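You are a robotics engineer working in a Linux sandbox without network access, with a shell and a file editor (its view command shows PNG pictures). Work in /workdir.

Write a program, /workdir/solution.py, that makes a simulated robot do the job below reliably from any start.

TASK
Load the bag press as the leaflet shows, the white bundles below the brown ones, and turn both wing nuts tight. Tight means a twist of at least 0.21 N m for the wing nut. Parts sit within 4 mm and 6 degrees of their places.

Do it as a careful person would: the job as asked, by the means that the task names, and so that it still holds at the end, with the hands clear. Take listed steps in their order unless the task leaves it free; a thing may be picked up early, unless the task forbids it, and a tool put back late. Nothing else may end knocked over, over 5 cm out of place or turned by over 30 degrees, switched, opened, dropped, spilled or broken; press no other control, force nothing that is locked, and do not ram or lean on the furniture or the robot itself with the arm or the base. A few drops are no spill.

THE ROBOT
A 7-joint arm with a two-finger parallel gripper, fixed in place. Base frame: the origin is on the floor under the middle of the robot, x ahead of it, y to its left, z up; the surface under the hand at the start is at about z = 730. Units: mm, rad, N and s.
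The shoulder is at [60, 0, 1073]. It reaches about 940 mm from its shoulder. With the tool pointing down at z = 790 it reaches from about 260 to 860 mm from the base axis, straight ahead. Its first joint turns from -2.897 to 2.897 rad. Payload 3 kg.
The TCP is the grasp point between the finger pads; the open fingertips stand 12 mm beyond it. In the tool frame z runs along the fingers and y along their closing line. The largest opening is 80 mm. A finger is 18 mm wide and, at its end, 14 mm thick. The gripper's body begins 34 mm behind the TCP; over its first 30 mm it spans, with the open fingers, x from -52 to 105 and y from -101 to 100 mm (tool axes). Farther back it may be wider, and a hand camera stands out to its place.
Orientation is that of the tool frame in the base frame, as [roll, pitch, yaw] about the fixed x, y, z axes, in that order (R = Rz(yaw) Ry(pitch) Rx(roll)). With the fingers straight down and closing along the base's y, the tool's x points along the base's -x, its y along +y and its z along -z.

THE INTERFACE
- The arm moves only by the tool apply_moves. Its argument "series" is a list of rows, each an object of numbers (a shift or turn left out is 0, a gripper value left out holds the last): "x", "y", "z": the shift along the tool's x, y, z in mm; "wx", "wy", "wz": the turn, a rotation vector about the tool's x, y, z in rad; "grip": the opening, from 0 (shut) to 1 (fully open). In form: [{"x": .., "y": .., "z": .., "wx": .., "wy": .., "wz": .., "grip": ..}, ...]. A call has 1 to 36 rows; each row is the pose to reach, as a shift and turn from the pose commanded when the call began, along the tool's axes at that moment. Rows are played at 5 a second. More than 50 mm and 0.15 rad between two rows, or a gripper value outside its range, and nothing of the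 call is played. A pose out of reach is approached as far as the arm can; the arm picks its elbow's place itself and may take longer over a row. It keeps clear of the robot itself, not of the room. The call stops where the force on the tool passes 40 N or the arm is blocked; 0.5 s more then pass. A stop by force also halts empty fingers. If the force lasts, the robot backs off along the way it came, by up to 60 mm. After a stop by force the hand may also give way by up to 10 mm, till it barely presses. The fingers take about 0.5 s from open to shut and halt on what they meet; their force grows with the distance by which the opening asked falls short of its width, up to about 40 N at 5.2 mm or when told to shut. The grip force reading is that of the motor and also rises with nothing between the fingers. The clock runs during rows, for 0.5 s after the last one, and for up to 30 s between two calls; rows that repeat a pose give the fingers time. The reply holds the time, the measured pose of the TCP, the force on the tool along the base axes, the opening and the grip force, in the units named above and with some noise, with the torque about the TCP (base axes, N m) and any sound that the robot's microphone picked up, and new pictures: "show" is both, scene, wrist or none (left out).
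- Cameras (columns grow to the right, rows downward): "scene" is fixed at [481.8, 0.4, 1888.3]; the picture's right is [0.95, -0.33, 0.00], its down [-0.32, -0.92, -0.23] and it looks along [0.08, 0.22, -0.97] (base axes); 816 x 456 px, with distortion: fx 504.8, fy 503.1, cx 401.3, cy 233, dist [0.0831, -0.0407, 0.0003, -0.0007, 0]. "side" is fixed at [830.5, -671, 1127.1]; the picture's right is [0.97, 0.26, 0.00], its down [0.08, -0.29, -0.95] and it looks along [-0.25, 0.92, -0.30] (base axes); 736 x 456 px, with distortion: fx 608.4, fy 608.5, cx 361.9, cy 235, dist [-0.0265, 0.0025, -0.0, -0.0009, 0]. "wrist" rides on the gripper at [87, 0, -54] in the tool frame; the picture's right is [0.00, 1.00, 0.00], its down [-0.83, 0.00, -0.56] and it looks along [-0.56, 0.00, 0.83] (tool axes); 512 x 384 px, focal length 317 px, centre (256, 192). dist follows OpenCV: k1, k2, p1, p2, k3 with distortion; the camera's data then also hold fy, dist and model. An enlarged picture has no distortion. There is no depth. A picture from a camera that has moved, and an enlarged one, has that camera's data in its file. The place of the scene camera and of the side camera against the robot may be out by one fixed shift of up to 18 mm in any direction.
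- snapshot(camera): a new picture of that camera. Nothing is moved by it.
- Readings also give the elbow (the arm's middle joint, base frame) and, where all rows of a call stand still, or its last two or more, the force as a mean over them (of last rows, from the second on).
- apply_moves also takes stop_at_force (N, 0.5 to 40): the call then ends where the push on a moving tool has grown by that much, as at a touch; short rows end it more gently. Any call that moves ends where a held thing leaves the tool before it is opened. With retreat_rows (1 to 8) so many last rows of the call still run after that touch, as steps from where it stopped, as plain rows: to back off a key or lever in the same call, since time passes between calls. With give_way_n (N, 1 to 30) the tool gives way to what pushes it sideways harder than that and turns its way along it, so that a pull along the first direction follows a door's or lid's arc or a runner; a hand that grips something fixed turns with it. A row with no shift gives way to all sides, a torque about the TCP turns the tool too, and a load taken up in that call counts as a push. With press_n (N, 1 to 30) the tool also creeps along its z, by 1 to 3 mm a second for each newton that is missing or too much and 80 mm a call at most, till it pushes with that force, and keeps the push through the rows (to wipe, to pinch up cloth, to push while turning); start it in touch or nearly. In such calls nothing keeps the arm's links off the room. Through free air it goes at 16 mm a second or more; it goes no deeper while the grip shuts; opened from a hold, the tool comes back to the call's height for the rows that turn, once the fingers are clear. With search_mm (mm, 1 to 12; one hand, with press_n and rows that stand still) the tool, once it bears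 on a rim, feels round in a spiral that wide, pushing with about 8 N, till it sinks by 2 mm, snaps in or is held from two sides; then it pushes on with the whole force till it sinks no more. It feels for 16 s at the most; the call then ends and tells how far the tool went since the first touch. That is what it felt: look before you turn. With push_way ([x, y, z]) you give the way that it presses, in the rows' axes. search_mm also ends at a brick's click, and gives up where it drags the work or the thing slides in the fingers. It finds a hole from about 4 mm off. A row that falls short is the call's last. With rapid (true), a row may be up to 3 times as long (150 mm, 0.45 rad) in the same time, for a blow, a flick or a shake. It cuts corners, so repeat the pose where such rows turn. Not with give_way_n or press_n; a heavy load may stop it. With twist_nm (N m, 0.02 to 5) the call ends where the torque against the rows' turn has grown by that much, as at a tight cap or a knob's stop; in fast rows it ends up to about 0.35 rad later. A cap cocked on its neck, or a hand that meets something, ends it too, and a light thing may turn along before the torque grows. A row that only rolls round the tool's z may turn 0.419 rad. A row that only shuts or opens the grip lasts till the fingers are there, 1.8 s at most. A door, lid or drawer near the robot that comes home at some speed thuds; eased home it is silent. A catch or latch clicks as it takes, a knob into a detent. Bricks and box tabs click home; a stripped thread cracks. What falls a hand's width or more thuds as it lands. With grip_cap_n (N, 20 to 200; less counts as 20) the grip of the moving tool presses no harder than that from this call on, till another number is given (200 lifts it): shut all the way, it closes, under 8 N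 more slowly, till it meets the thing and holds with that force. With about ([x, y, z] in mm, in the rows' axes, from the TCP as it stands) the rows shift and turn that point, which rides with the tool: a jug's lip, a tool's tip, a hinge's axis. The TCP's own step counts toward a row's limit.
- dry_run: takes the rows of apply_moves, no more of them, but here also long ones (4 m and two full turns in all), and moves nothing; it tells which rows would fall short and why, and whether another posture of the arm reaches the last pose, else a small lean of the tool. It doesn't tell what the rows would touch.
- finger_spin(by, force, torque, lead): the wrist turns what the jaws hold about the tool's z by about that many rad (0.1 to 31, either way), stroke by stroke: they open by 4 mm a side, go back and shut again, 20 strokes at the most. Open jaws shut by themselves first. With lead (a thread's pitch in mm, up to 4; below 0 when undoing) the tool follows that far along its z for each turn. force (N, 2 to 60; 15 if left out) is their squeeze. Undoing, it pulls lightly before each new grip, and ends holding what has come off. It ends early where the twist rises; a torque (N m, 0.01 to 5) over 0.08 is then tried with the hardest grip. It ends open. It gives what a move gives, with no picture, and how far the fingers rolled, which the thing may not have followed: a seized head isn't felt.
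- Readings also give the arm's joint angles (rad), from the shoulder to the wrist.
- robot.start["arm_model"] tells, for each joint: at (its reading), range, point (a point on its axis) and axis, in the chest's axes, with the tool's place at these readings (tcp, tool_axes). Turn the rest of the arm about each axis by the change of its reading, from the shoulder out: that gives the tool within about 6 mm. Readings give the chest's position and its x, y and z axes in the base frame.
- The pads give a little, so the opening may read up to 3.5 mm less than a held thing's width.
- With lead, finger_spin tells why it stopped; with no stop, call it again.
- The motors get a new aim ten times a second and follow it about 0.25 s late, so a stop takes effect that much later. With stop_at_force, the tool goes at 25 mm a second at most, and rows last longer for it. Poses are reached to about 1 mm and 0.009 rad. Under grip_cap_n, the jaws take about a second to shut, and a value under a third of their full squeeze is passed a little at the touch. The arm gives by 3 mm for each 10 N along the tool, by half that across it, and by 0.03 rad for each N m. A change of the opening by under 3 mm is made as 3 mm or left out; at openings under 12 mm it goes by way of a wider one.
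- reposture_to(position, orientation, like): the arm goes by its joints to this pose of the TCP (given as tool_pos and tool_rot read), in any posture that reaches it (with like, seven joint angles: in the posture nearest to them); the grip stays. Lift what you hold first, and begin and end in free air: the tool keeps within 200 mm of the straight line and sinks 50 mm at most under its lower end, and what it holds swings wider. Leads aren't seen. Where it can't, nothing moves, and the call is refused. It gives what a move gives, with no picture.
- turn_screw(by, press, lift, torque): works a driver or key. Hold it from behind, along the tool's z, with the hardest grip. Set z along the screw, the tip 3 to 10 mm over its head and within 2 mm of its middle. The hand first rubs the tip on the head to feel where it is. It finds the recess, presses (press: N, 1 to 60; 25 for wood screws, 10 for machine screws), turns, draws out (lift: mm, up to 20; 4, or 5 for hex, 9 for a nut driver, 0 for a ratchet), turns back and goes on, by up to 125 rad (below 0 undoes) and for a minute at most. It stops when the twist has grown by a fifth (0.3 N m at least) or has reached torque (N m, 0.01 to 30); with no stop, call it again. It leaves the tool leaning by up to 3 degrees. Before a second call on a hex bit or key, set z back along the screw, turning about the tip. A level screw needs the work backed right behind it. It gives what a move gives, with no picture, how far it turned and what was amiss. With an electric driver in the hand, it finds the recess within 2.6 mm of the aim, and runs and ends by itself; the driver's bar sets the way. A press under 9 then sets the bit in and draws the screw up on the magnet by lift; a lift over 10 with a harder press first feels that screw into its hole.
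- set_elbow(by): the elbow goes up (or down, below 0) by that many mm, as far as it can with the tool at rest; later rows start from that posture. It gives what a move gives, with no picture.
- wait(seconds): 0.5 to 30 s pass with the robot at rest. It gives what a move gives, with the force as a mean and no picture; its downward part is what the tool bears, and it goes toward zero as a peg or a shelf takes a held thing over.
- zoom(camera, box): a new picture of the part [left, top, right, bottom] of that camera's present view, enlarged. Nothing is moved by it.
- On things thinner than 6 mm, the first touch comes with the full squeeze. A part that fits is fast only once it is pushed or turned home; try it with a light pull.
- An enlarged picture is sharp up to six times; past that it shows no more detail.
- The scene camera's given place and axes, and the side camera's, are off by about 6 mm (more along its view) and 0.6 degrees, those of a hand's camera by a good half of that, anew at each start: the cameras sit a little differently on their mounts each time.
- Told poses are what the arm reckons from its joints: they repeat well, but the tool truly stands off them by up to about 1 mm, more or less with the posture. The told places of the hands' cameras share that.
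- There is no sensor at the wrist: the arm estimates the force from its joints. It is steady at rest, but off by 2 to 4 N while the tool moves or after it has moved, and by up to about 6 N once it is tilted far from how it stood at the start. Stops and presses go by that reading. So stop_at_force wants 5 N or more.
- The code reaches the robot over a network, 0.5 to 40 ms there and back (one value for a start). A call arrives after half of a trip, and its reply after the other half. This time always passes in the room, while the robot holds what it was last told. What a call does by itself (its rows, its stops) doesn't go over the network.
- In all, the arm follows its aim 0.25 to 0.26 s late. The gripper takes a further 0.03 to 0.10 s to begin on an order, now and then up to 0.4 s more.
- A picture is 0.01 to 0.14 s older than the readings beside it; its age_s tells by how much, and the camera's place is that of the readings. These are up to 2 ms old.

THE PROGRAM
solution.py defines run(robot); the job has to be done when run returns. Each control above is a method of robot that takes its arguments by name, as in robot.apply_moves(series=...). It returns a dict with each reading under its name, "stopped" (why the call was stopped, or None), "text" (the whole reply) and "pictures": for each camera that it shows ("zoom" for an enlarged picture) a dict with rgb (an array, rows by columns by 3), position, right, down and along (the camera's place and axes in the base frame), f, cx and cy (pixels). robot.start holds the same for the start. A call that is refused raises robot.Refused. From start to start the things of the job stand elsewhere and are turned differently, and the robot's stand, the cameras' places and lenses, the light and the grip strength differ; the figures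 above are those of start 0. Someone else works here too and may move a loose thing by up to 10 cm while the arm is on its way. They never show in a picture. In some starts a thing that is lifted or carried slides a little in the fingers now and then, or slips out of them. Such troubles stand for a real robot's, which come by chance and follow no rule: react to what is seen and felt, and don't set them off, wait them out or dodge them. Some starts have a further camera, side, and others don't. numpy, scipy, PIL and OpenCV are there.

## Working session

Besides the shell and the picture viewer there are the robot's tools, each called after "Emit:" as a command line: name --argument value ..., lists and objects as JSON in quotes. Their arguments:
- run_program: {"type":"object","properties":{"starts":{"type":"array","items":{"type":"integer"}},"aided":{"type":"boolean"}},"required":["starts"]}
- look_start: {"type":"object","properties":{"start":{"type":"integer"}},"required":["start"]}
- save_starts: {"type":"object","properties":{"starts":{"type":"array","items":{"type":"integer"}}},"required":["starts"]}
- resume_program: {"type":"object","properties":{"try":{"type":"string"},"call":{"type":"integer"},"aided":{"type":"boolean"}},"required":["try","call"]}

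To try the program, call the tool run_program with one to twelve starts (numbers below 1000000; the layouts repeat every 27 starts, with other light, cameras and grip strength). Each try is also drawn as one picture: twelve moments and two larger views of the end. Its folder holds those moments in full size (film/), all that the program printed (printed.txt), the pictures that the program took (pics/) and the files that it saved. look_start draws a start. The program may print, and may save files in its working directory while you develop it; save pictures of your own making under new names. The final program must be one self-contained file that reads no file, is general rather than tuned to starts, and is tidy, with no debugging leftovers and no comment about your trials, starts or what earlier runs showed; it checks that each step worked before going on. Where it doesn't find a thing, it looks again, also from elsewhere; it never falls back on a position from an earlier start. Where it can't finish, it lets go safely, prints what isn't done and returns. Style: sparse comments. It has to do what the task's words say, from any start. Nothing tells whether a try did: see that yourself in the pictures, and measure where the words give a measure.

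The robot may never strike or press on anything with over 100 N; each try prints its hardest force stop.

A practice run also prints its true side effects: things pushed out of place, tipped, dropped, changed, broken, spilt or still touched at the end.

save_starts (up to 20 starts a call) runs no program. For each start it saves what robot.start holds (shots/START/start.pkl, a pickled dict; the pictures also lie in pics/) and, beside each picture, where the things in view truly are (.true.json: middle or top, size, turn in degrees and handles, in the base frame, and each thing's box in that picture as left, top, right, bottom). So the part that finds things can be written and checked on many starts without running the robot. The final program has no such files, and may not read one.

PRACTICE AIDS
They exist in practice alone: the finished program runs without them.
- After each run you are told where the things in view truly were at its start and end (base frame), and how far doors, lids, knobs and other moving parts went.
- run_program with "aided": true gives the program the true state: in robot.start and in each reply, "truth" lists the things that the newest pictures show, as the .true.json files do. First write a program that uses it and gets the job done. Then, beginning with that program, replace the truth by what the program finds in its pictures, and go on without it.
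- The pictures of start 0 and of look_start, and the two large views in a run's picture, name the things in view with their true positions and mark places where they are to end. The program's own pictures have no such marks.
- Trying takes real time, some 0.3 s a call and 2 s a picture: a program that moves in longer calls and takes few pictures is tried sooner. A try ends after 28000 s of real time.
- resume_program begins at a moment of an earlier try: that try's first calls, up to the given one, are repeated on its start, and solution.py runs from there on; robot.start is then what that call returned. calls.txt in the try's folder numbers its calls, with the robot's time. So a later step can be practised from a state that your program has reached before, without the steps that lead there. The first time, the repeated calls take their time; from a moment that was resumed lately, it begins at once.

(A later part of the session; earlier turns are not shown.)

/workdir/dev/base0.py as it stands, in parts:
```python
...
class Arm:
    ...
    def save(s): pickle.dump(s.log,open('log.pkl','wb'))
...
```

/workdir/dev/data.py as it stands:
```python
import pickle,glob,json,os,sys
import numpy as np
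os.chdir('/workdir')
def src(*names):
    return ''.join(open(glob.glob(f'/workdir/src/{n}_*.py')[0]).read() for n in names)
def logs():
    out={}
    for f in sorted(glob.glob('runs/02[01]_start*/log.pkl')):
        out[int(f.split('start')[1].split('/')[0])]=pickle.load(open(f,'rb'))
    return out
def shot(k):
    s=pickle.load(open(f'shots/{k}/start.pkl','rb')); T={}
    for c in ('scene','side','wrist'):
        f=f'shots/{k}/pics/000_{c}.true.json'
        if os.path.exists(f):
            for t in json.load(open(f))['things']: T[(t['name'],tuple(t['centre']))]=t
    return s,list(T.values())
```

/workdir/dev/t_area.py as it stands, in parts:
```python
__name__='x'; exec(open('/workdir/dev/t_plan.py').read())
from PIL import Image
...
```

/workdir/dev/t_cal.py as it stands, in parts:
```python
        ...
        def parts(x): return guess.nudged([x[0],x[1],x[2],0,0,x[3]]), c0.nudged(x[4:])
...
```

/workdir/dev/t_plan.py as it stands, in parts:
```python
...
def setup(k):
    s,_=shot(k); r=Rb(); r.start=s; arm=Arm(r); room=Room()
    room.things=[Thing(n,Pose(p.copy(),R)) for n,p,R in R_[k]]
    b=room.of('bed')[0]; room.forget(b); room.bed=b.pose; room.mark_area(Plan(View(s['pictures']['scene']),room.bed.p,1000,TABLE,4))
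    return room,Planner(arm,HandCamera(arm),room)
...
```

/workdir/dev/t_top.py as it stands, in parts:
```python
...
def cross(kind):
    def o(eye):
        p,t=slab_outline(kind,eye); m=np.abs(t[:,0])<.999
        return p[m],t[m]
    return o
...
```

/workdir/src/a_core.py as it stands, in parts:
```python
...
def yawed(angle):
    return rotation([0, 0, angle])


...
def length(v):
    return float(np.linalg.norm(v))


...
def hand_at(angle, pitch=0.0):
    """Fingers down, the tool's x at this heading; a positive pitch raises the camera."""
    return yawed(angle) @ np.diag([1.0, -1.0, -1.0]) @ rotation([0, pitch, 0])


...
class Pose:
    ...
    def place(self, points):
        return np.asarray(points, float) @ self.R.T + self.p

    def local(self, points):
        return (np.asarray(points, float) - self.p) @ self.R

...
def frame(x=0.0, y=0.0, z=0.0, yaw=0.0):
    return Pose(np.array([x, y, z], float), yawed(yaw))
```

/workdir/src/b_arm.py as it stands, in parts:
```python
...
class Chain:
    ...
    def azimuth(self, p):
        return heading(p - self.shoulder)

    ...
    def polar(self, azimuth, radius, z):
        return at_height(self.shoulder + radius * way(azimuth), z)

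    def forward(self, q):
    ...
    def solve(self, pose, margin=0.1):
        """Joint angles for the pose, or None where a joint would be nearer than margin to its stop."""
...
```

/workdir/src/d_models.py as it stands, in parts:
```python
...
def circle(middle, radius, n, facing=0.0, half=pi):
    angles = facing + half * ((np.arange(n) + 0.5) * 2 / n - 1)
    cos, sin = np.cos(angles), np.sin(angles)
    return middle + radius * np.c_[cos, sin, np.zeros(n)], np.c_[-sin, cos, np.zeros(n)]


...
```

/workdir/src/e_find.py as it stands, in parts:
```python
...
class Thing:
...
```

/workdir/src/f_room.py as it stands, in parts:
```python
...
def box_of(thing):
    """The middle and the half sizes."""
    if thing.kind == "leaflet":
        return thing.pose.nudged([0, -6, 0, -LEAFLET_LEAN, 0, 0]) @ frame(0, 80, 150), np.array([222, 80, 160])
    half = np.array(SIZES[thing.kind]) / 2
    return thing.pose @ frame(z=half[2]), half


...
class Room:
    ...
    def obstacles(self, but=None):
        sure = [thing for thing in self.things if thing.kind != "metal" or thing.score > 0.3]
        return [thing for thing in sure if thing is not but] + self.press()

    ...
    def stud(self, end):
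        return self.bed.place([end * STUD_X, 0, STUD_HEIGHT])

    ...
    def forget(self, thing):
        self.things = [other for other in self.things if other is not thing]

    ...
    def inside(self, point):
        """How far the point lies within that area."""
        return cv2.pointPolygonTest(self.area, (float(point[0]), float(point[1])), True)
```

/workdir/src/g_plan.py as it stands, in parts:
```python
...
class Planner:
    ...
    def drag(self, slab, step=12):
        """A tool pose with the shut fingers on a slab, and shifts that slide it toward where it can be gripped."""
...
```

```bash
cd /workdir; ls dev runs | head -150; cat dev/runlog.py; cat dev/t_plan.py; cat dev/t_nz.py
```

```text
dev:
base0.py
build.sh
data.py
e1.py
e10.py
e11.py
e12.py
e13.py
e14.py
e15.py
e2.py
e3.py
e4.py
e5.py
e6.py
e7.py
e8.py
e9.py
ed.py
lg
mont.py
runlog.py
s1.py
t_area.py
t_bun.py
t_cal.py
t_cal2.py
t_cal3.py
t_cal4.py
t_close.py
t_col.py
t_find.py
t_ik.py
t_lay.py
t_met.py
t_nut0.py
t_nz.py
t_p2.py
t_p3.py
t_p4.py
t_p5.py
t_plan.py
t_rooms.py
t_stack.py
t_stud.py
t_top.py
trace.py

runs:
003_start0
004_start0
005_start0
006_start0
007_start0
008_start0
009_start0
010_start0
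011_start0
012_start0
013_start0
014_start0
015_start0
016_start0
017_start0
018_start0
019_start0
020_start14
020_start22
021_start1
021_start12
021_start15
021_start17
021_start20
021_start26
021_start4
021_start6
022_start0
023_start1
023_start2
023_start3
023_start4
023_start5
023_start6
023_start7
023_start8
024_start5
024_start8
025_start1
025_start12
025_start3
025_start6
026_start6
exec(open('/workdir/dev/data.py').read()); exec(src('a','b','c','d','e','f'))
import re
from PIL import Image
np.set_printoptions(precision=2,suppress=True,linewidth=200)
def P(s):
    a=s.split(); return Pose(np.array(a[:3],float),Rotation.from_euler('ZYX',[float(x) for x in a[3].split('/')],degrees=True).as_matrix())
class Run:
    def __init__(s,name):
        s.dir=glob.glob(f'runs/{name}')[0]; s.lines=[l.strip() for l in open(s.dir+'/log.txt')]
        a=[l for l in s.lines if l.startswith('= adjust')][-1]; s.bed,s.mount,s.base=[P(x) for x in re.findall(r'<([^>]*)>',a.split('->')[1])]
        s.files=dict(zip([int(l.split()[1][1:]) for l in s.lines if l.startswith('pic #')],sorted((f for f in glob.glob(s.dir+'/pics/*.png') if '/000_' not in f),key=lambda f:int(f.split('/')[-1].split('_')[0]))))
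        r=[l for l in s.lines if l.startswith('= register')]
        s.scene=P(re.findall(r'<([^>]*)>',r[-1].split('->')[1])[0]) if r else frame()
    def view(s,n):
        f=s.files[n]; pic=json.load(open(f[:-3]+'json')); pic['rgb']=np.array(Image.open(f).convert('RGB'))
        v=View(pic); v.raw=pic['rgb']; v.pose=s.scene@v.told if 'scene' in f else s.base@v.told@s.mount
        return v
    def pic_before(s,i):
        while not s.lines[i].startswith('pic #'): i-=1
        return int(s.lines[i].split()[1][1:])
    def table(s):
        return s.view([int(l.split()[1][1:]) for l in s.lines if l.startswith('pic #') and 'wrist' in l][1]).table_tone()
def draw(v,pose,outline,s=1,im=None):
    if im is None: im=cv2.resize(v.raw,None,fx=s,fy=s,interpolation=cv2.INTER_CUBIC)
    for u in v.project(pose.place(outline(pose.local(v.pose.p))[0])): cv2.circle(im,tuple(int(c) for c in np.round((u+.5)*s-.5)),1,(255,0,255),-1)
    return im
def sheet(ims,cols,out='tmp/m1.png',scale=1):
    ims=[cv2.resize(i,None,fx=scale,fy=scale,interpolation=cv2.INTER_AREA) for i in ims]; ims+=[ims[0]*0]*(-len(ims)%cols)
    Image.fromarray(np.vstack([np.hstack(ims[i:i+cols]) for i in range(0,len(ims),cols)])).save(out)
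exec(open('/workdir/dev/data.py').read()); exec(src('a','b','c','d','e','f','g'))
import time
R_=pickle.load(open('tmp/rooms.pkl','rb'))
class Rb: pass
def setup(k):
    s,_=shot(k); r=Rb(); r.start=s; arm=Arm(r); room=Room()
    room.things=[Thing(n,Pose(p.copy(),R)) for n,p,R in R_[k]]
    b=room.of('bed')[0]; room.forget(b); room.bed=b.pose; room.mark_area(Plan(View(s['pictures']['scene']),room.bed.p,1000,TABLE,4))
    return room,Planner(arm,HandCamera(arm),room)
def sim(k):
    room,plan=setup(k); msg=[]; t0=time.time()
    for kind in ORDER:
        slab=plan.first_of(kind)[0] if hasattr(plan,'first_of') else min(room.of(kind),key=lambda s:(not plan.slab_grasp(s,s),plan.chain.radius(s.pose.p)))
        for i in range(9):
            if plan.slab_grasp(slab,slab): break
            d=plan.drag(slab)
            if not d:
                g=plan.awkward_grasp(slab,slab)
                if not g: msg.append('FAIL '+kind); break
                room.forget(slab); held=Thing(kind,g.tool.inverse()@slab.pose)
                t=plan.setting_down(held,g.pitch,70,lambda l:plan.slab_grasp(l,None,least=3)); msg.append('awk%d/%d'%(held.pose.p[0],math.degrees(g.pitch))); break
            tool,sh=d
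            slab.pose=slab.pose.shifted(sh[-1]); msg.append('%s:%d/%d'%(kind[:3],length(sh[-1]),round(math.degrees(math.asin(tool.R[2,0])))))
        room.forget(slab); room.parts.append(Thing(kind,frame(z=room.top())))
    for i in range(2):
        G=[(w,plan.washer_grasp(w)) for w in room.of('washer')]; G.sort(key=lambda g:g[1] is None); w,g=G[0]
        if not g: msg.append('FAIL washer')
        elif g.tool.p[2]>757 or g.pitch: msg.append('w%d/%d'%(g.tool.p[2],round(math.degrees(g.pitch))))
        room.forget(w)
    for i in range(2):
        G=[(n,plan.raising_grasp(n,n),plan.loose_grasp(n)) for n in room.of('nut')]; G.sort(key=lambda g:(g[1] is None,g[2] is None)); n,g,l=G[0]
        msg.append('raise%d'%round(math.degrees(g.pitch)) if g else 'loose%d'%round(math.degrees(l.pitch)) if l else 'FAIL nut')
        room.forget(n)
    print(k,'%.0fs'%(time.time()-t0),' '.join(msg),flush=True)
if __name__=='__main__':
    from multiprocessing import Pool
    Pool(2).map(sim,[int(a) for a in sys.argv[1:]] or range(27),1)
exec(open('/workdir/dev/runlog.py').read())
ims=[]
for name in('024_start5','024_start8'):
    r=Run(name); n=0
    for i,l in enumerate(r.lines):
        if l.startswith('= nut_on') and '->' in l and 'None' not in l:
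            c=r.pic_before(i); f=r.files[c][:-3]+'true.json'; t=''
            if os.path.exists(f): t=[(x['name'],x['centre'],x['yaw']) for x in json.load(open(f))['things'] if x['name'] in('wing nut','washer')]
            n+=1
            if n<9: print(l[:70],t)
            if n in(1,2,3,8): ims.append(draw(r.view(c),P(re.findall(r'<([^<>]*)>',l)[0]),nut_outline))
        if l.startswith('= identify') and '889.8' in l: odd=draw(r.view(r.pic_before(i)),P(re.findall(r'<([^<>]*)>',l)[1]),nut_outline)
ims[3]=odd
sheet([cv2.resize(i,(512,384)) for i in ims],4,scale=.85)
```

```bash
cd /workdir; ls runs/025*; for s in 12 6 1; do echo == $s; dev/lg 025_start$s/ 'drag|key|STOP|!!' 260 2>/dev/null | head -30; done
```

```text
runs/025_start1:
calls.txt
film
film.png
log.txt
pics
printed.txt
solution.py

runs/025_start12:
calls.txt
film
film.png
log.txt
pics
printed.txt
solution.py

runs/025_start3:
calls.txt
film
film.png
log.txt
pics
printed.txt
solution.py

runs/025_start6:
calls.txt
film
film.png
log.txt
pics
printed.txt
solution.py
== 12
== 6
== 1
```

```bash
cd /workdir; for s in 12 6 1 3; do echo == $s; grep -E 'drag|key|STOP|!!' runs/025_start$s/log.txt | sed 's/^ *//' | cut -c1-230 | head -24; done
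```

```text
== 12
= drag white bundle<549.3 700.8 730.0 171.5/0.0/0.0>0.75 -> [<549.6 701.2 761.0 h51.5/35.0> [[-12, 0, 0] [-24, 12, 0] [-36, 24, 0] [-48, 36, 0] +5]]
> drag white bundle<549.3 700.8 730.0 171.5/0.0/0.0>0.75 <549.6 701.2 761.0 h51.5/35.0> [[-12, 0, 0] [-24, 12, 0] [-36, 24, 0] [-48, 36, 0] +5] #94
key stops so far 1
key the wrist leant on something, up to 29 N 
!! drag the hand met something over the white bundle
key stops so far 1
key the wrist leant on something, up to 6 N 
key stops so far 1
key stops so far 1
key stops so far 1
key stops so far 1
key stops so far 1
key stops so far 1
key stops so far 1
= drag white bundle<549.1 700.8 730.0 171.1/0.0/0.0>0.73 -> [<549.4 701.2 761.0 h51.1/35.0> [[-12, 0, 0] [-24, 12, 0] [-36, 24, 0] [-48, 36, 0] +5]]
> drag white bundle<549.1 700.8 730.0 171.1/0.0/0.0>0.73 <549.4 701.2 761.0 h51.1/35.0> [[-12, 0, 0] [-24, 12, 0] [-36, 24, 0] [-48, 36, 0] +5] #114
key stops so far 1
key stops so far 1
key stops so far 1
key stops so far 1
key the wrist leant on something, up to 12 N 
key stops so far 1
key the wrist leant on something, up to 16 N 
key stops so far 1
== 6
= drag beam<455.2 749.9 730.0 138.0/0.0/0.0>0.92 -> [<457.8 751.6 766.7 h33.0/25.0> [[12, -12, 0] [24, -24, 0] [36, -36, 0] [48, -48, 0] +9]]
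> drag beam<455.2 749.9 730.0 138.0/0.0/0.0>0.92 <457.8 751.6 766.7 h33.0/25.0> [[12, -12, 0] [24, -24, 0] [36, -36, 0] [48, -48, 0] +9] #240
STOP #247 stopped in row 7: the arm was blocked (forearm on something outside); the commanded pose is now the measured one
key the forearm leant on something, up to 24 N 
key stops so far 1
key the forearm leant on something, up to 13 N 
key stops so far 1
key stops so far 1
key stops so far 1
key stops so far 1
key stops so far 1
key stops so far 1
key stops so far 1
key stops so far 1
key stops so far 1
key stops so far 1
key stops so far 1
= drag beam<528.1 676.8 730.0 138.4/0.0/0.0>0.93 -> [<532.8 679.9 765.9 h33.4/15.0> [[12, 0, 0] [24, -12, 0] [36, -24, 0] [48, -36, 0] +3]]
> drag beam<528.1 676.8 730.0 138.4/0.0/0.0>0.93 <532.8 679.9 765.9 h33.4/15.0> [[12, 0, 0] [24, -12, 0] [36, -24, 0] [48, -36, 0] +3] #269
key stops so far 1
key stops so far 1
key stops so far 1
key stops so far 1
STOP #275 stopped in row 3: the force on the tool passed its limit at 40 N (the readings are from after the stop); the commanded pose is now the measured one
== 1
!! check the white bundle isn't where it was
= drag board<732.5 -313.7 730.0 2.3/0.0/0.0>0.86 -> [<732.5 -313.7 752.0 h47.3/0.0> [[-12, 12, 0] [-24, 24, 0]]]
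> drag board<732.5 -313.7 730.0 2.3/0.0/0.0>0.86 <732.5 -313.7 752.0 h47.3/0.0> [[-12, 12, 0] [-24, 24, 0]] #199
= drag beam<888.7 -7.0 730.0 115.7/0.0/0.0>0.84 -> [<894.0 -8.8 765.9 h-19.3/15.0> [[0, -12, 0] [0, -24, 0] [0, -36, 0] [0, -48, 0] +9]]
> drag beam<888.7 -7.0 730.0 115.7/0.0/0.0>0.84 <894.0 -8.8 765.9 h-19.3/15.0> [[0, -12, 0] [0, -24, 0] [0, -36, 0] [0, -48, 0] +9] #265
= drag beam<877.3 -160.2 730.0 115.3/0.0/0.0>0.85 -> None
!! pick there is no room to get at the beam
= drag beam<877.2 -159.9 730.0 115.3/0.0/0.0>0.83 -> None
!! pick there is no room to get at the beam
= drag beam<877.5 -160.0 730.0 115.3/0.0/0.0>0.85 -> None
!! pick there is no room to get at the beam
= drag beam<877.4 -159.6 730.0 115.3/0.0/0.0>0.85 -> None
!! pick there is no room to get at the beam
= drag beam<877.2 -159.6 730.0 115.3/0.0/0.0>0.86 -> None
!! pick there is no room to get at the beam
= drag beam<877.2 -159.6 730.0 115.3/0.0/0.0>0.86 -> None
!! pick there is no room to get at the beam
= drag beam<877.2 -159.7 730.0 115.3/0.0/0.0>0.85 -> None
!! pick there is no room to get at the beam
= drag beam<877.2 -159.7 730.0 115.3/0.0/0.0>0.86 -> None
!! pick there is no room to get at the beam
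== 3
STOP #154 stopped in row 6: the held thing left the tool; the commanded pose is now the measured one
key heard thud
!! take stopped in row 6: the held thing left the tool; the commanded pose is now the measured one
STOP #232 stopped in row 4: the held thing left the tool; the commanded pose is now the measured one
key heard thud
!! hold_over stopped in row 4: the held thing left the tool; the commanded pose is now the measured one
= drag brown bundle<251.2 550.2 730.0 45.0/0.0/0.0>0.78 -> [<251.2 550.2 758.0 h150.0/0.0> [[-12, -12, 0] [-24, -12, 0] [-36, -24, 0]]]
> drag brown bundle<251.2 550.2 730.0 45.0/0.0/0.0>0.78 <251.2 550.2 758.0 h150.0/0.0> [[-12, -12, 0] [-24, -12, 0] [-36, -24, 0]] #276
!! screw the nut isn't on its stud
!! screw the nut isn't on its stud
!! start_nut the stud isn't to be seen
!! start_nut the stud isn't to be seen
!! start_nut the stud isn't to be seen
!! start_nut the stud isn't to be seen
!! start_nut the stud isn't to be seen
!! start_nut the stud isn't to be seen
!! start_nut the stud isn't to be seen
```

View /workdir/runs/025_start6/film.png

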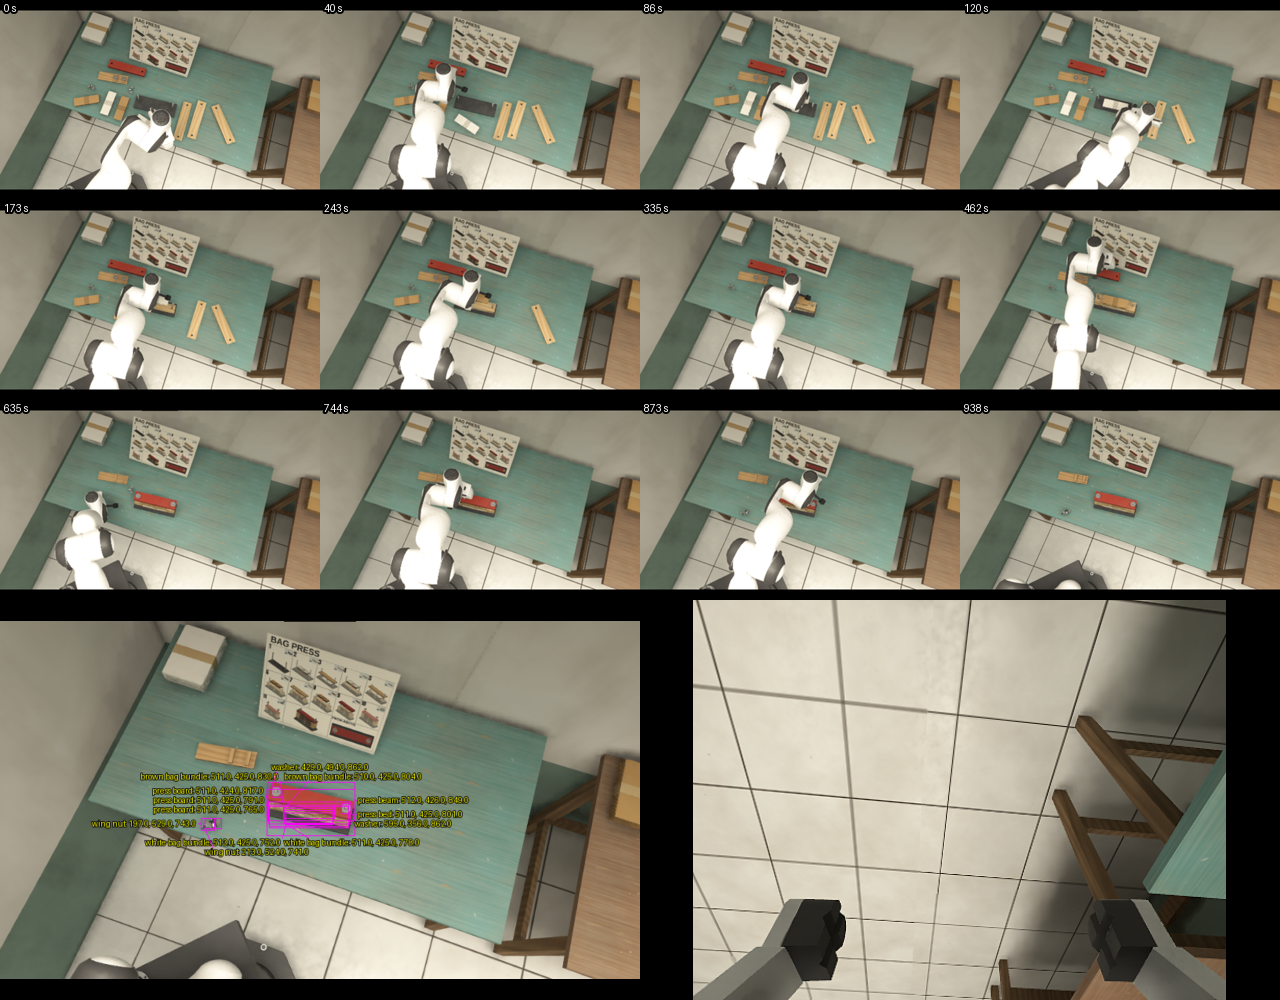

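```bash
cd /workdir; grep -v -e '^ *pic #' -e 'key ' runs/025_start6/log.txt | sed 's/^ *//' | awk '/> put_nut/{f=1} f' | grep -E 'look_around|identify|!!|set_down|measure_metal|STOP' | cut -c1-220 | head -30; cat runs/026_start6/printed.txt | head -30; tail -30 runs/026_start6/solution.py
```

```text
> measure_metal metal<191.1 730.2 730.0 0.0/0.0/0.0>0.47 #397
= identify . metal<191.1 730.2 730.0 0.0/0.0/0.0>0.47 -> nut<196.8 736.1 739.6 -57.3/87.2/84.0>0.75
< measure_metal nut<196.3 736.6 739.0 -49.0/86.6/90.9>0.82
> set_down <190.7 534.3 755.3 h-15.0/-28.0> #414
< set_down nut<192.0 534.6 734.1 168.5/27.0/1.2>1.00
> measure_metal nut<192.0 534.6 734.1 168.5/27.0/1.2>1.00 #420
= identify . nut<192.0 534.6 734.1 168.5/27.0/1.2>1.00 -> nut<192.6 534.0 732.3 165.4/-1.8/-1.2>0.69
< measure_metal nut<193.1 535.2 730.0 164.9/0.0/0.0>0.64
STOP #434 stopped in row 3: the held thing left the tool; the commanded pose is now the measured one
!! hold_over stopped in row 3: the held thing left the tool; the commanded pose is now the measured one
= look_around [293.2, 523.8, 730.0] -> None metal<1004.6 -35.0 730.0 0.0/0.0/0.0>0.43 metal<567.6 737.4 730.0 0.0/0.0/0.0>0.20 metal<63.6 935.2 730.0 0.0/0.0/0.0>0.29 metal<524.8 781.4 730.0 0.0/0.0/0.0>0.20 metal<413.2 
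> measure_metal metal<413.2 597.5 730.0 0.0/0.0/0.0>0.48 #445
= identify . metal<413.2 597.5 730.0 0.0/0.0/0.0>0.48 -> nut<405.1 604.5 738.9 -146.3/89.0/-114.9>0.89
< measure_metal nut<405.0 604.4 739.0 -134.6/88.3/-103.0>0.85
> set_down <218.7 526.7 745.5 h75.0/-15.0> #462
< set_down nut<205.6 530.3 759.5 -123.0/88.2/-108.2>1.00
> measure_metal nut<205.6 530.3 759.5 -123.0/88.2/-108.2>1.00 #468
= identify . nut<205.6 530.3 759.5 -123.0/88.2/-108.2>1.00 -> nut<216.5 525.3 738.1 50.5/68.1/80.1>0.81
< measure_metal nut<216.5 524.7 740.0 48.8/66.6/78.6>0.81
!! take the hand met something over the nut
= look_around [233.7, 515.8, 730.0] -> None metal<1004.6 -35.0 730.0 0.0/0.0/0.0>0.43 metal<567.6 737.4 730.0 0.0/0.0/0.0>0.20 metal<63.6 935.2 730.0 0.0/0.0/0.0>0.29 metal<524.8 781.4 730.0 0.0/0.0/0.0>0.20 metal<98.7 8
> measure_metal nut<216.5 524.7 740.0 48.8/66.6/78.6>0.81 #495
= identify . nut<216.5 524.7 740.0 48.8/66.6/78.6>0.81 -> nut<217.8 525.7 738.0 45.6/68.6/73.8>0.85
< measure_metal nut<217.7 525.1 738.9 44.8/69.8/72.3>0.80
!! take the hand met something over the nut
= look_around [234.9, 517.5, 730.0] -> None metal<1004.6 -35.0 730.0 0.0/0.0/0.0>0.43 metal<567.6 737.4 730.0 0.0/0.0/0.0>0.20 metal<63.6 935.2 730.0 0.0/0.0/0.0>0.29 metal<524.8 781.4 730.0 0.0/0.0/0.0>0.20 metal<66.2 8
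> measure_metal nut<217.7 525.1 738.9 44.8/69.8/72.3>0.80 #519
= identify . nut<217.7 525.1 738.9 44.8/69.8/72.3>0.80 -> nut<218.2 524.4 737.4 36.2/62.3/65.5>0.71
< measure_metal nut<218.4 523.6 738.7 29.9/62.3/59.1>0.76
!! take the grip missed the nut
time_s: 420.7
tool_pos: [534.0, 680.5, 766.0]
tool_rot: [3.138, -0.264, 0.585]
force: [-0.8, 0.6, 1.2]
ft_torque: [-0.11, -0.15, -0.04]
opening: 0.0
grip_force: 0.0
joint angles: [0.953, 1.285, 0.044, 0.855, -0.204, 0.766, -2.634]
elbow: [246.0, 267.8, 1082.9]
joints allow a turn about the tool's z of: [5.061, -1.047]
chest position: [-0.2, 0.1, 1073.0]
chest axes: [[1.0, 0.0, 0.0], [0.0, 1.0, 0.0], [0.0, 0.0, 1.0]]
stops so far: 1
stopped in row 2: the force on the tool changed by as much as was asked; the commanded pose now lies on the row's line, as far along as the tool got
(0, 0) [534.3, 681.0, 766.0] [-1.0, 0.0, 4.7] [0.06, -0.22, -0.13] [0.953, 1.288, 0.045, 0.85, -0.206, 0.766, -2.634] None
(6, 0) [534.2, 681.2, 765.9] [0.6, 0.4, 0.0] [0.08, -0.15, -0.09] [0.953, 1.292, 0.045, 0.843, -0.206, 0.771, -2.634] stopped in row 1: the force on the tool passed its limit at 40 N (the readings are from after the stop); the commanded pose is now the measured one

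    def nudged(self, step):
        """Shifted and turned along its own axes."""
        return self @ Pose(np.asarray(step[:3], float), rotation(step[3:]))

    def toward(self, other, part):
        return Pose(self.p + part * (other.p - self.p), rotation(part * turn_between(self.R, other.R)) @ self.R)

    def apart(self, other):
        return length(other.p - self.p), length(turn_between(self.R, other.R))

    @property
    def yaw(self):
        return heading(self.R[:, 0])


def frame(x=0.0, y=0.0, z=0.0, yaw=0.0):
    return Pose(np.array([x, y, z], float), yawed(yaw))


def tool_pose(reading):
    return Pose(np.array(reading["tool_pos"], float), Rotation.from_euler("xyz", reading["tool_rot"]).as_matrix())
def run(robot):
    r=robot.start; print(r['text'][:600]); aim=tool_pose(r); p0=aim.p.copy(); p0[2]=763.4
    for sh in [(0,0),(6,0),(12,0),(18,-6),(24,-12),(30,-18)]:
        goal=p0+[*sh,0]; d=(goal-aim.p)@aim.R
        r=robot.apply_moves(series=[dict(x=d[0],y=d[1],z=d[2])],show='both' if sh[0] in(12,) else 'none')
        aim=tool_pose(r) if r['stopped'] else Pose(goal,aim.R)
        print(sh,r['tool_pos'],r['force'],r['ft_torque'],r['joint angles'],r['stopped'])
        if r['stopped']: robot.snapshot(camera='scene'); robot.snapshot(camera='wrist'); break
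```

```bash
cd /workdir; cat dev/data.py; nproc; time python3 dev/t_plan.py 2>&1 | sort -n
```

```text
import pickle,glob,json,os,sys
import numpy as np
os.chdir('/workdir')
def src(*names):
    return ''.join(open(glob.glob(f'/workdir/src/{n}_*.py')[0]).read() for n in names)
def logs():
    out={}
    for f in sorted(glob.glob('runs/02[01]_start*/log.pkl')):
        out[int(f.split('start')[1].split('/')[0])]=pickle.load(open(f,'rb'))
    return out
def shot(k):
    s=pickle.load(open(f'shots/{k}/start.pkl','rb')); T={}
    for c in ('scene','side','wrist'):
        f=f'shots/{k}/pics/000_{c}.true.json'
        if os.path.exists(f):
            for t in json.load(open(f))['things']: T[(t['name'],tuple(t['centre']))]=t
    return s,list(T.values())
2
0 2s bro:24/15 bea:26/0 raise42 loose35
1 9s bea:156/15 bea:134/25 w755/-8 w755/-8 raise-20 loose-15
2 5s boa:43/0 bea:26/0 raise30 raise35
3 3s bro:43/0 loose25 loose35
4 0s loose0 loose0
5 1s w758/0 loose0 loose15
6 3s bea:187/25 raise35 loose0
7 4s boa:48/0 bea:24/0 raise-26 raise42
8 0s raise35 raise30
9 1s boa:26/15 loose0 loose-15
10 4s bea:26/0 raise42 loose-15
11 2s whi:49/15 bea:12/0 raise42 loose35
12 7s whi:110/35 whi:160/35 whi:86/25 bea:24/0 raise35 raise42
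13 11s bea:153/0 raise35 raise42
14 1s bea:26/15 w758/0 raise42 loose15
15 6s bro:50/25 w758/0 raise-20 loose0
16 18s whi:26/0 bro:24/0 bea:161/0 raise35 loose0
17 1s bro:50/15 w758/0 loose0 loose15
18 2s bea:16/0 raise35 loose35
19 3s boa:37/0 bro:16/0 raise42 loose0
20 3s boa:43/0 raise42 loose0
21 5s boa:50/0 raise-26 loose0
22 2s bea:26/0 raise35 loose35
23 0s raise42 loose-15
24 7s boa:37/0 bea:49/0 w758/0 raise42 loose-15
25 3s boa:37/0 boa:84/25 loose15 loose0
26 7s bea:103/0 w758/0 raise-20 loose44
real	0m58.022s
user	1m51.323s
sys	0m0.720s
```

```bash
cd /workdir; cat > dev/t_draw.py <<'E'
exec(open('/workdir/dev/t_plan.py').read().split("if __name__")[0])
from PIL import Image
def drawroom(room,plan,extra=(),S=.42):
    im=np.full((430,430,3),255,np.uint8); c=room.bed.p; az=plan.chain.azimuth(c); F=Pose(plan.chain.polar(az,640,0),yawed(az))
    def px(p):
        l=F.local(np.asarray(p,float)); return np.int32(np.stack([215-l[...,1]*S,215-l[...,0]*S],-1))
    for r in (794,882): cv2.polylines(im,[px([plan.chain.polar(az+a,r,0) for a in np.linspace(-1,1,50)])],False,(180,180,180))
    cv2.polylines(im,[px(np.c_[room.area[:,0],np.zeros(len(room.area))])],True,(0,160,0))
    col={'bed':(0,0,0),'stud':(0,0,255),'white bundle':(150,150,150),'brown bundle':(140,90,30),'board':(230,170,60),'beam':(220,0,0),'rest':(0,160,160),'leaflet':(160,0,160)}
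    for t in room.obstacles():
        m,h=box_of(t); P=m.place(np.array(list(product((-1,1),repeat=3)))*h)
        cv2.polylines(im,[cv2.convexHull(px(P))],True,col.get(t.kind,(0,0,255)))
    for p in extra: cv2.circle(im,tuple(int(v) for v in px(p)),2,(255,0,255),-1)
    return im
if __name__=='__main__':
    ims=[]
    for k in map(int,sys.argv[1:]):
        room,plan=setup(k); im=drawroom(room,plan); cv2.putText(im,str(k),(5,20),0,.7,(0,0,0)); ims.append(im)
    ims+=[ims[0]*0]*(-len(ims)%3)
    Image.fromarray(np.vstack([np.hstack(ims[i:i+3]) for i in range(0,len(ims),3)])).save('tmp/m1.png')
E
python3 dev/t_draw.py 1 6 12 13 16 26
```

```text
(no output)
```

View /workdir/tmp/m1.png

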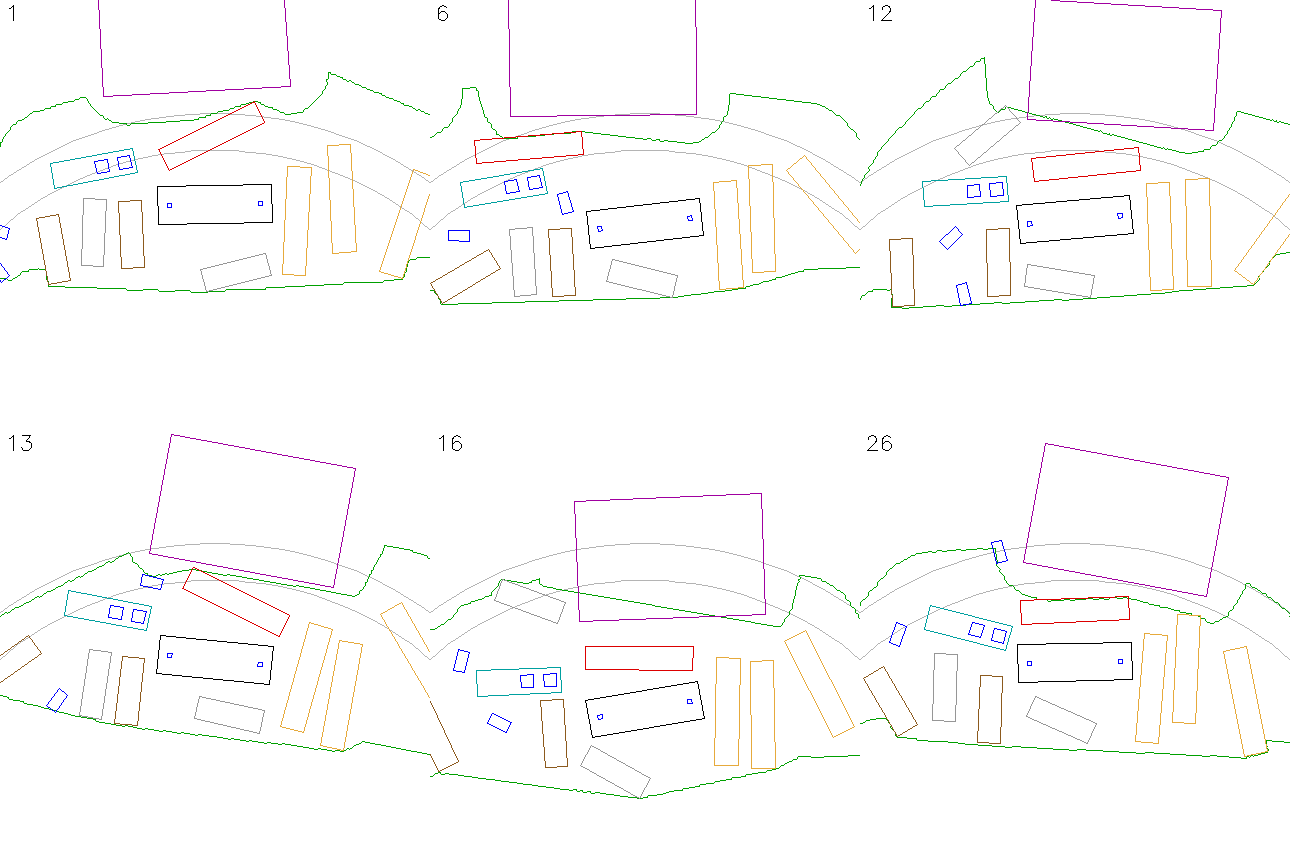

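```bash
cd /workdir; cat > dev/t_link.py <<'E'
exec(open('/workdir/dev/t_plan.py').read().split("if __name__")[0])
np.set_printoptions(precision=0,suppress=True)
for k,poses in ((12,[(549.6,701.2,761+d,51.5,35) for d in(0,15,25)]),(6,[(457.8+s,751.6-s,764.2,33,25) for s in(24,36,48,72)]+[(534,680,763,33.4,15)]),(1,[(894,-8.8-s,763.4,-19.3,15) for s in(0,40,80,120,150)])):
    room,plan=setup(k); ch=plan.chain
    for x,y,z,h,p in poses:
        q=ch.solve(Pose(np.array([x,y,z]),hand_at(radians(h),radians(p))))
        if q is None: print('none'); continue
        t,P,A=ch.forward(q)
        for e in(-1,1):
            d=room.stud(e)-P[5]; F=np.array([A[4],A[5],np.cross(A[4],A[5])])
            if length(d)<160: print(k,(x,y,z),'wrist',P[5],'stud in (fore,j6,n)',F@d,'n',F[2]*10,'j6',A[5]*10,'link6 x',d@np.cross(A[5],A[6]),'tool z',d@A[6])
print(ch.points,ch.axes*10)
E
python3 dev/t_link.py; grep -A12 '> drag' runs/025_start12/log.txt | head -24 | cut -c1-200;  grep -A9 '> drag' runs/025_start6/log.txt | head -12 | cut -c1-200
```

```text
12 (549.6, 701.2, 761) wrist [444. 542. 881.] stud in (fore,j6,n) [-22. -37. -38.] n [3. 6. 7.] j6 [-9.  5. -1.] link6 x 41.7329328116211 tool z -12.804627501438263
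12 (549.6, 701.2, 776) wrist [444. 542. 896.] stud in (fore,j6,n) [-12. -36. -49.] n [3. 6. 7.] j6 [-9.  5. -1.] link6 x 50.22210546073928 tool z -0.600264224913185
12 (549.6, 701.2, 786) wrist [444. 543. 906.] stud in (fore,j6,n) [ -5. -35. -56.] n [3. 6. 7.] j6 [-9.  5. -1.] link6 x 55.83970018631981 tool z 7.5592950711010145
6 (481.8, 727.6, 764.2) wrist [393. 597. 925.] stud in (fore,j6,n) [ -27.  -44. -109.] n [-0.  7.  7.] j6 [-9.  3. -3.] link6 x 106.52464352582798 tool z 36.6872030281206
6 (493.8, 715.6, 764.2) wrist [404. 586. 925.] stud in (fore,j6,n) [ -20.  -33. -101.] n [-0.  7.  7.] j6 [-9.  3. -3.] link6 x 96.98873727702039 tool z 35.17525693964178
6 (505.8, 703.6, 764.2) wrist [415. 574. 924.] stud in (fore,j6,n) [-14. -21. -93.] n [-0.  7.  7.] j6 [-9.  3. -3.] link6 x 87.74016651490861 tool z 33.6733566622019
6 (529.8, 679.6, 764.2) wrist [436. 551. 923.] stud in (fore,j6,n) [ -5.   2. -77.] n [1. 7. 7.] j6 [-9.  3. -3.] link6 x 70.51948358860395 tool z 30.681685858653875
6 (534, 680, 763) wrist [449. 575. 943.] stud in (fore,j6,n) [ -27.  -13. -105.] n [2. 5. 8.] j6 [-9.  5. -1.] link6 x 94.7756924531574 tool z 52.43236137490125
1 (894, -8.8, 763.4) wrist [758.   1. 943.] stud in (fore,j6,n) [  8. 104. -65.] n [5. 1. 9.] j6 [-1. 10. -1.] link6 x 40.49835612685089 tool z 51.96001419793598
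1 (894, -8.8, 763.4) wrist [758.   1. 943.] stud in (fore,j6,n) [   8. -111.  -92.] n [5. 1. 9.] j6 [-1. 10. -1.] link6 x 59.39792723292703 tool z 70.43214891060992
1 (894, -48.8, 763.4) wrist [758. -34. 942.] stud in (fore,j6,n) [  2. 136. -66.] n [5. 1. 9.] j6 [-0. 10. -1.] link6 x 45.43045496745702 tool z 48.54760979966431
1 (894, -48.8, 763.4) wrist [758. -34. 942.] stud in (fore,j6,n) [ 11. -80. -84.] n [5. 1. 9.] j6 [-0. 10. -1.] link6 x 51.298527715882116 tool z 67.02133572362406
1 (894, -88.8, 763.4) wrist [758. -68. 942.] stud in (fore,j6,n) [ 10. -48. -79.] n [5. 0. 9.] j6 [ 1. 10. -1.] link6 x 47.31405818995095 tool z 63.65146988729261
1 (894, -128.8, 763.4) wrist [ 758. -102.  941.] stud in (fore,j6,n) [  3. -17. -77.] n [4. 0. 9.] j6 [ 1. 10. -1.] link6 x 47.94351362569374 tool z 60.19269834752892
none
[[  60.    0. 1073.]
 [  60.    0. 1073.]
 [   4.  -50. 1380.]
 [  63.    4. 1400.]
 [ 320.  233. 1210.]
 [ 320.  233. 1210.]
 [ 386.  292. 1104.]] [[  0.   0.  10.]
 [ -7.   7.   0.]
 [ -2.  -2.  10.]
 [ -7.   7.  -0.]
 [  6.   5.  -7.]
 [ -7.   7.  -0.]
 [  0.   0. -10.]]
  > drag white bundle<549.3 700.8 730.0 171.5/0.0/0.0>0.75 <549.6 701.2 761.0 h51.5/35.0> [[-12, 0, 0] [-24, 12, 0] [-36, 24, 0] [-48, 36, 0] +5] #94
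    reposture #96
    reposture #98
    key stops so far 1
    key the wrist leant on something, up to 29 N 
    = lower 757.99 6 -> False <549.7 704.1 771.1 h51.6/35.7> F [1.0, -0.9, -0.8] T 0.01 op 0.00 1: the arm was blocked; the co
  !! drag the hand met something over the white bundle
> recover #100
  key stops so far 1
  key the wrist leant on something, up to 6 N 
  key stops so far 1
  = grip 80 -> 80.00 <549.4 702.8 926.5 h51.6/35.8> F [-0.7, -0.3, -0.6] T -0.02 op 80.00 
> slab_laid white bundle #102
--
  > drag white bundle<549.1 700.8 730.0 171.1/0.0/0.0>0.73 <549.4 701.2 761.0 h51.1/35.0> [[-12, 0, 0] [-24, 12, 0] [-36, 24, 0] [-48, 36, 0] +5] #114
    key stops so far 1
    key stops so far 1
    reposture #117
    key stops so far 1
    key stops so far 1
    key the wrist leant on something, up to 12 N 
    = lower 757.99 6 -> True <549.0 703.4 761.3 h51.1/35.5> F [-1.5, 0.0, -1.1] T 0.10 op 0.00 
    key stops so far 1
    key the wrist leant on something, up to 16 N 
  > drag beam<455.2 749.9 730.0 138.0/0.0/0.0>0.92 <457.8 751.6 766.7 h33.0/25.0> [[12, -12, 0] [24, -24, 0] [36, -36, 0] [48, -48, 0] +9] #240
    reposture #243
    = lower 763.68 6 -> False <458.6 750.7 766.7 h33.0/25.1> F [0.0, 1.7, 1.7] T -0.12 op 0.00 2: the force on the tool chang
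    STOP #247 stopped in row 7: the arm was blocked (forearm on something outside); the commanded pose is now the measured one
    key the forearm leant on something, up to 24 N 
    key stops so far 1
    key the forearm leant on something, up to 13 N 
    key stops so far 1
  > measure_slab beam<573.7 631.2 730.0 138.0/0.0/0.0>0.92 #248
    key stops so far 1
--
  > drag beam<528.1 676.8 730.0 138.4/0.0/0.0>0.93 <532.8 679.9 765.9 h33.4/15.0> [[12, 0, 0] [24, -12, 0] [36, -24, 0] [48, -36, 0] +3] #269
```

```bash
cd /workdir; cat > dev/t_p6.py <<'E'
exec(open('/workdir/dev/t_draw.py').read().rsplit("if __name__",1)[0])
room,plan=setup(1)
for kind in ORDER[:-1]:
    room.forget(room.of(kind)[0]); room.parts.append(Thing(kind,frame(z=room.top())))
b=room.of('beam')[0]; b.pose=frame(877.3,-160.2,730,radians(115.3))
print(plan.drag(b), room.inside(b.pose.p))
Image.fromarray(drawroom(room,plan)).save('tmp/m1.png')
E
python3 dev/t_p6.py; grep -E 'slabs_in|read_scene' runs/025_start1/log.txt | tail -3 | cut -c1-900
```

```text
(Pose(p=array([ 879.83660289, -161.95642711,  766.6792578 ]), R=array([[ 0.74511555, -0.56927952,  0.34745309],
       [-0.51594247, -0.82214404, -0.24058792],
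       [ 0.42261826,  0.        , -0.90630779]])), [array([  0, -12,   0]), array([  0, -24,   0]), array([  0, -36,   0]), array([  0, -48,   0]), array([  0, -60,   0]), array([  0, -72,   0]), array([  0, -84,   0]), array([  0, -96,   0]), array([ -12, -108,    0]), array([ -24, -120,    0]), array([ -36, -120,    0]), array([ -48, -120,    0]), array([ -60, -120,    0])]) 64.26921193529108
    = slabs_in . [877.5, -159.3, 730.0] -> [beam<877.2 -159.7 730.0 115.3/0.0/0.0>0.85]
  = slabs_in . [844.1, -88.7, 730.0] -> [beam<877.4 -159.1 730.0 115.2/0.0/0.0>0.79]
    = slabs_in . [877.4, -159.1, 730.0] -> [beam<877.2 -159.7 730.0 115.3/0.0/0.0>0.86]
```

```bash
cd /workdir; grep -E 'read_scene|look_around' runs/025_start1/log.txt | sed -n '2p;$p' | cut -c1-1500
```

```text
  = read_scene . -> None leaflet<1004.0 40.7 730.0 -87.9/0.0/0.0>0.98 brown bundle<657.4 188.4 730.0 0.6/0.0/0.0>0.95 white bundle<663.3 278.7 730.0 -0.1/0.0/0.0>0.95 brown bundle<624.5 373.6 730.0 9.1/0.0/0.0>0.91 board<733.5 -313.1 730.0 2.0/0.0/0.0>0.87 board<682.7 -206.0 730.0 175.5/0.0/0.0>0.85 white bundle<562.8 -57.8 730.0 102.3/0.0/0.0>0.78 rest<817.5 274.3 730.0 99.1/0.0/0.0>0.77 beam<889.0 -6.9 730.0 115.9/0.0/0.0>0.74 board<670.4 -469.7 730.0 161.3/0.0/0.0>0.69 metal<574.0 504.7 730.0 0.0/0.0/0.0>0.53 metal<666.0 502.7 730.0 0.0/0.0/0.0>0.53 metal<830.0 200.7 730.0 0.0/0.0/0.0>0.24 metal<818.0 254.7 730.0 0.0/0.0/0.0>0.22 metal<682.0 530.7 730.0 0.0/0.0/0.0>0.18 metal<604.0 516.7 730.0 0.0/0.0/0.0>0.17
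  = look_around [844.1, -88.7, 730.0] -> None metal<574.0 504.7 730.0 0.0/0.0/0.0>0.53 metal<666.0 502.7 730.0 0.0/0.0/0.0>0.53 metal<818.0 254.7 730.0 0.0/0.0/0.0>0.22 metal<682.0 530.7 730.0 0.0/0.0/0.0>0.18 metal<604.0 516.7 730.0 0.0/0.0/0.0>0.17 metal<803.8 -377.8 730.0 0.0/0.0/0.0>1.00 metal<836.3 -376.6 730.0 0.0/0.0/0.0>1.00 metal<866.3 130.9 730.0 0.0/0.0/0.0>1.00 metal<780.0 -355.3 730.0 0.0/0.0/0.0>0.96 metal<866.3 -362.8 730.0 0.0/0.0/0.0>0.94 metal<817.5 -347.8 730.0 0.0/0.0/0.0>0.91 metal<848.8 103.5 730.0 0.0/0.0/0.0>0.86 metal<756.3 -377.8 730.0 0.0/0.0/0.0>0.68 metal<840.0 222.2 730.0 0.0/0.0/0.0>0.42 metal<793.8 -325.3 730.0 0.0/0.0/0.0>0.38 metal<848.8 -335.3 730.0 0.0/0.0/0.0>0.33 metal<761.3 -327.8 730.0 0.0/0.0/0.0>0.26 metal<845.0 189.7 730.0 0.0/0.0/0.0>0.23 metal<500.0 -281.6 730.0 0.0/0.0/0.0>0.17
```

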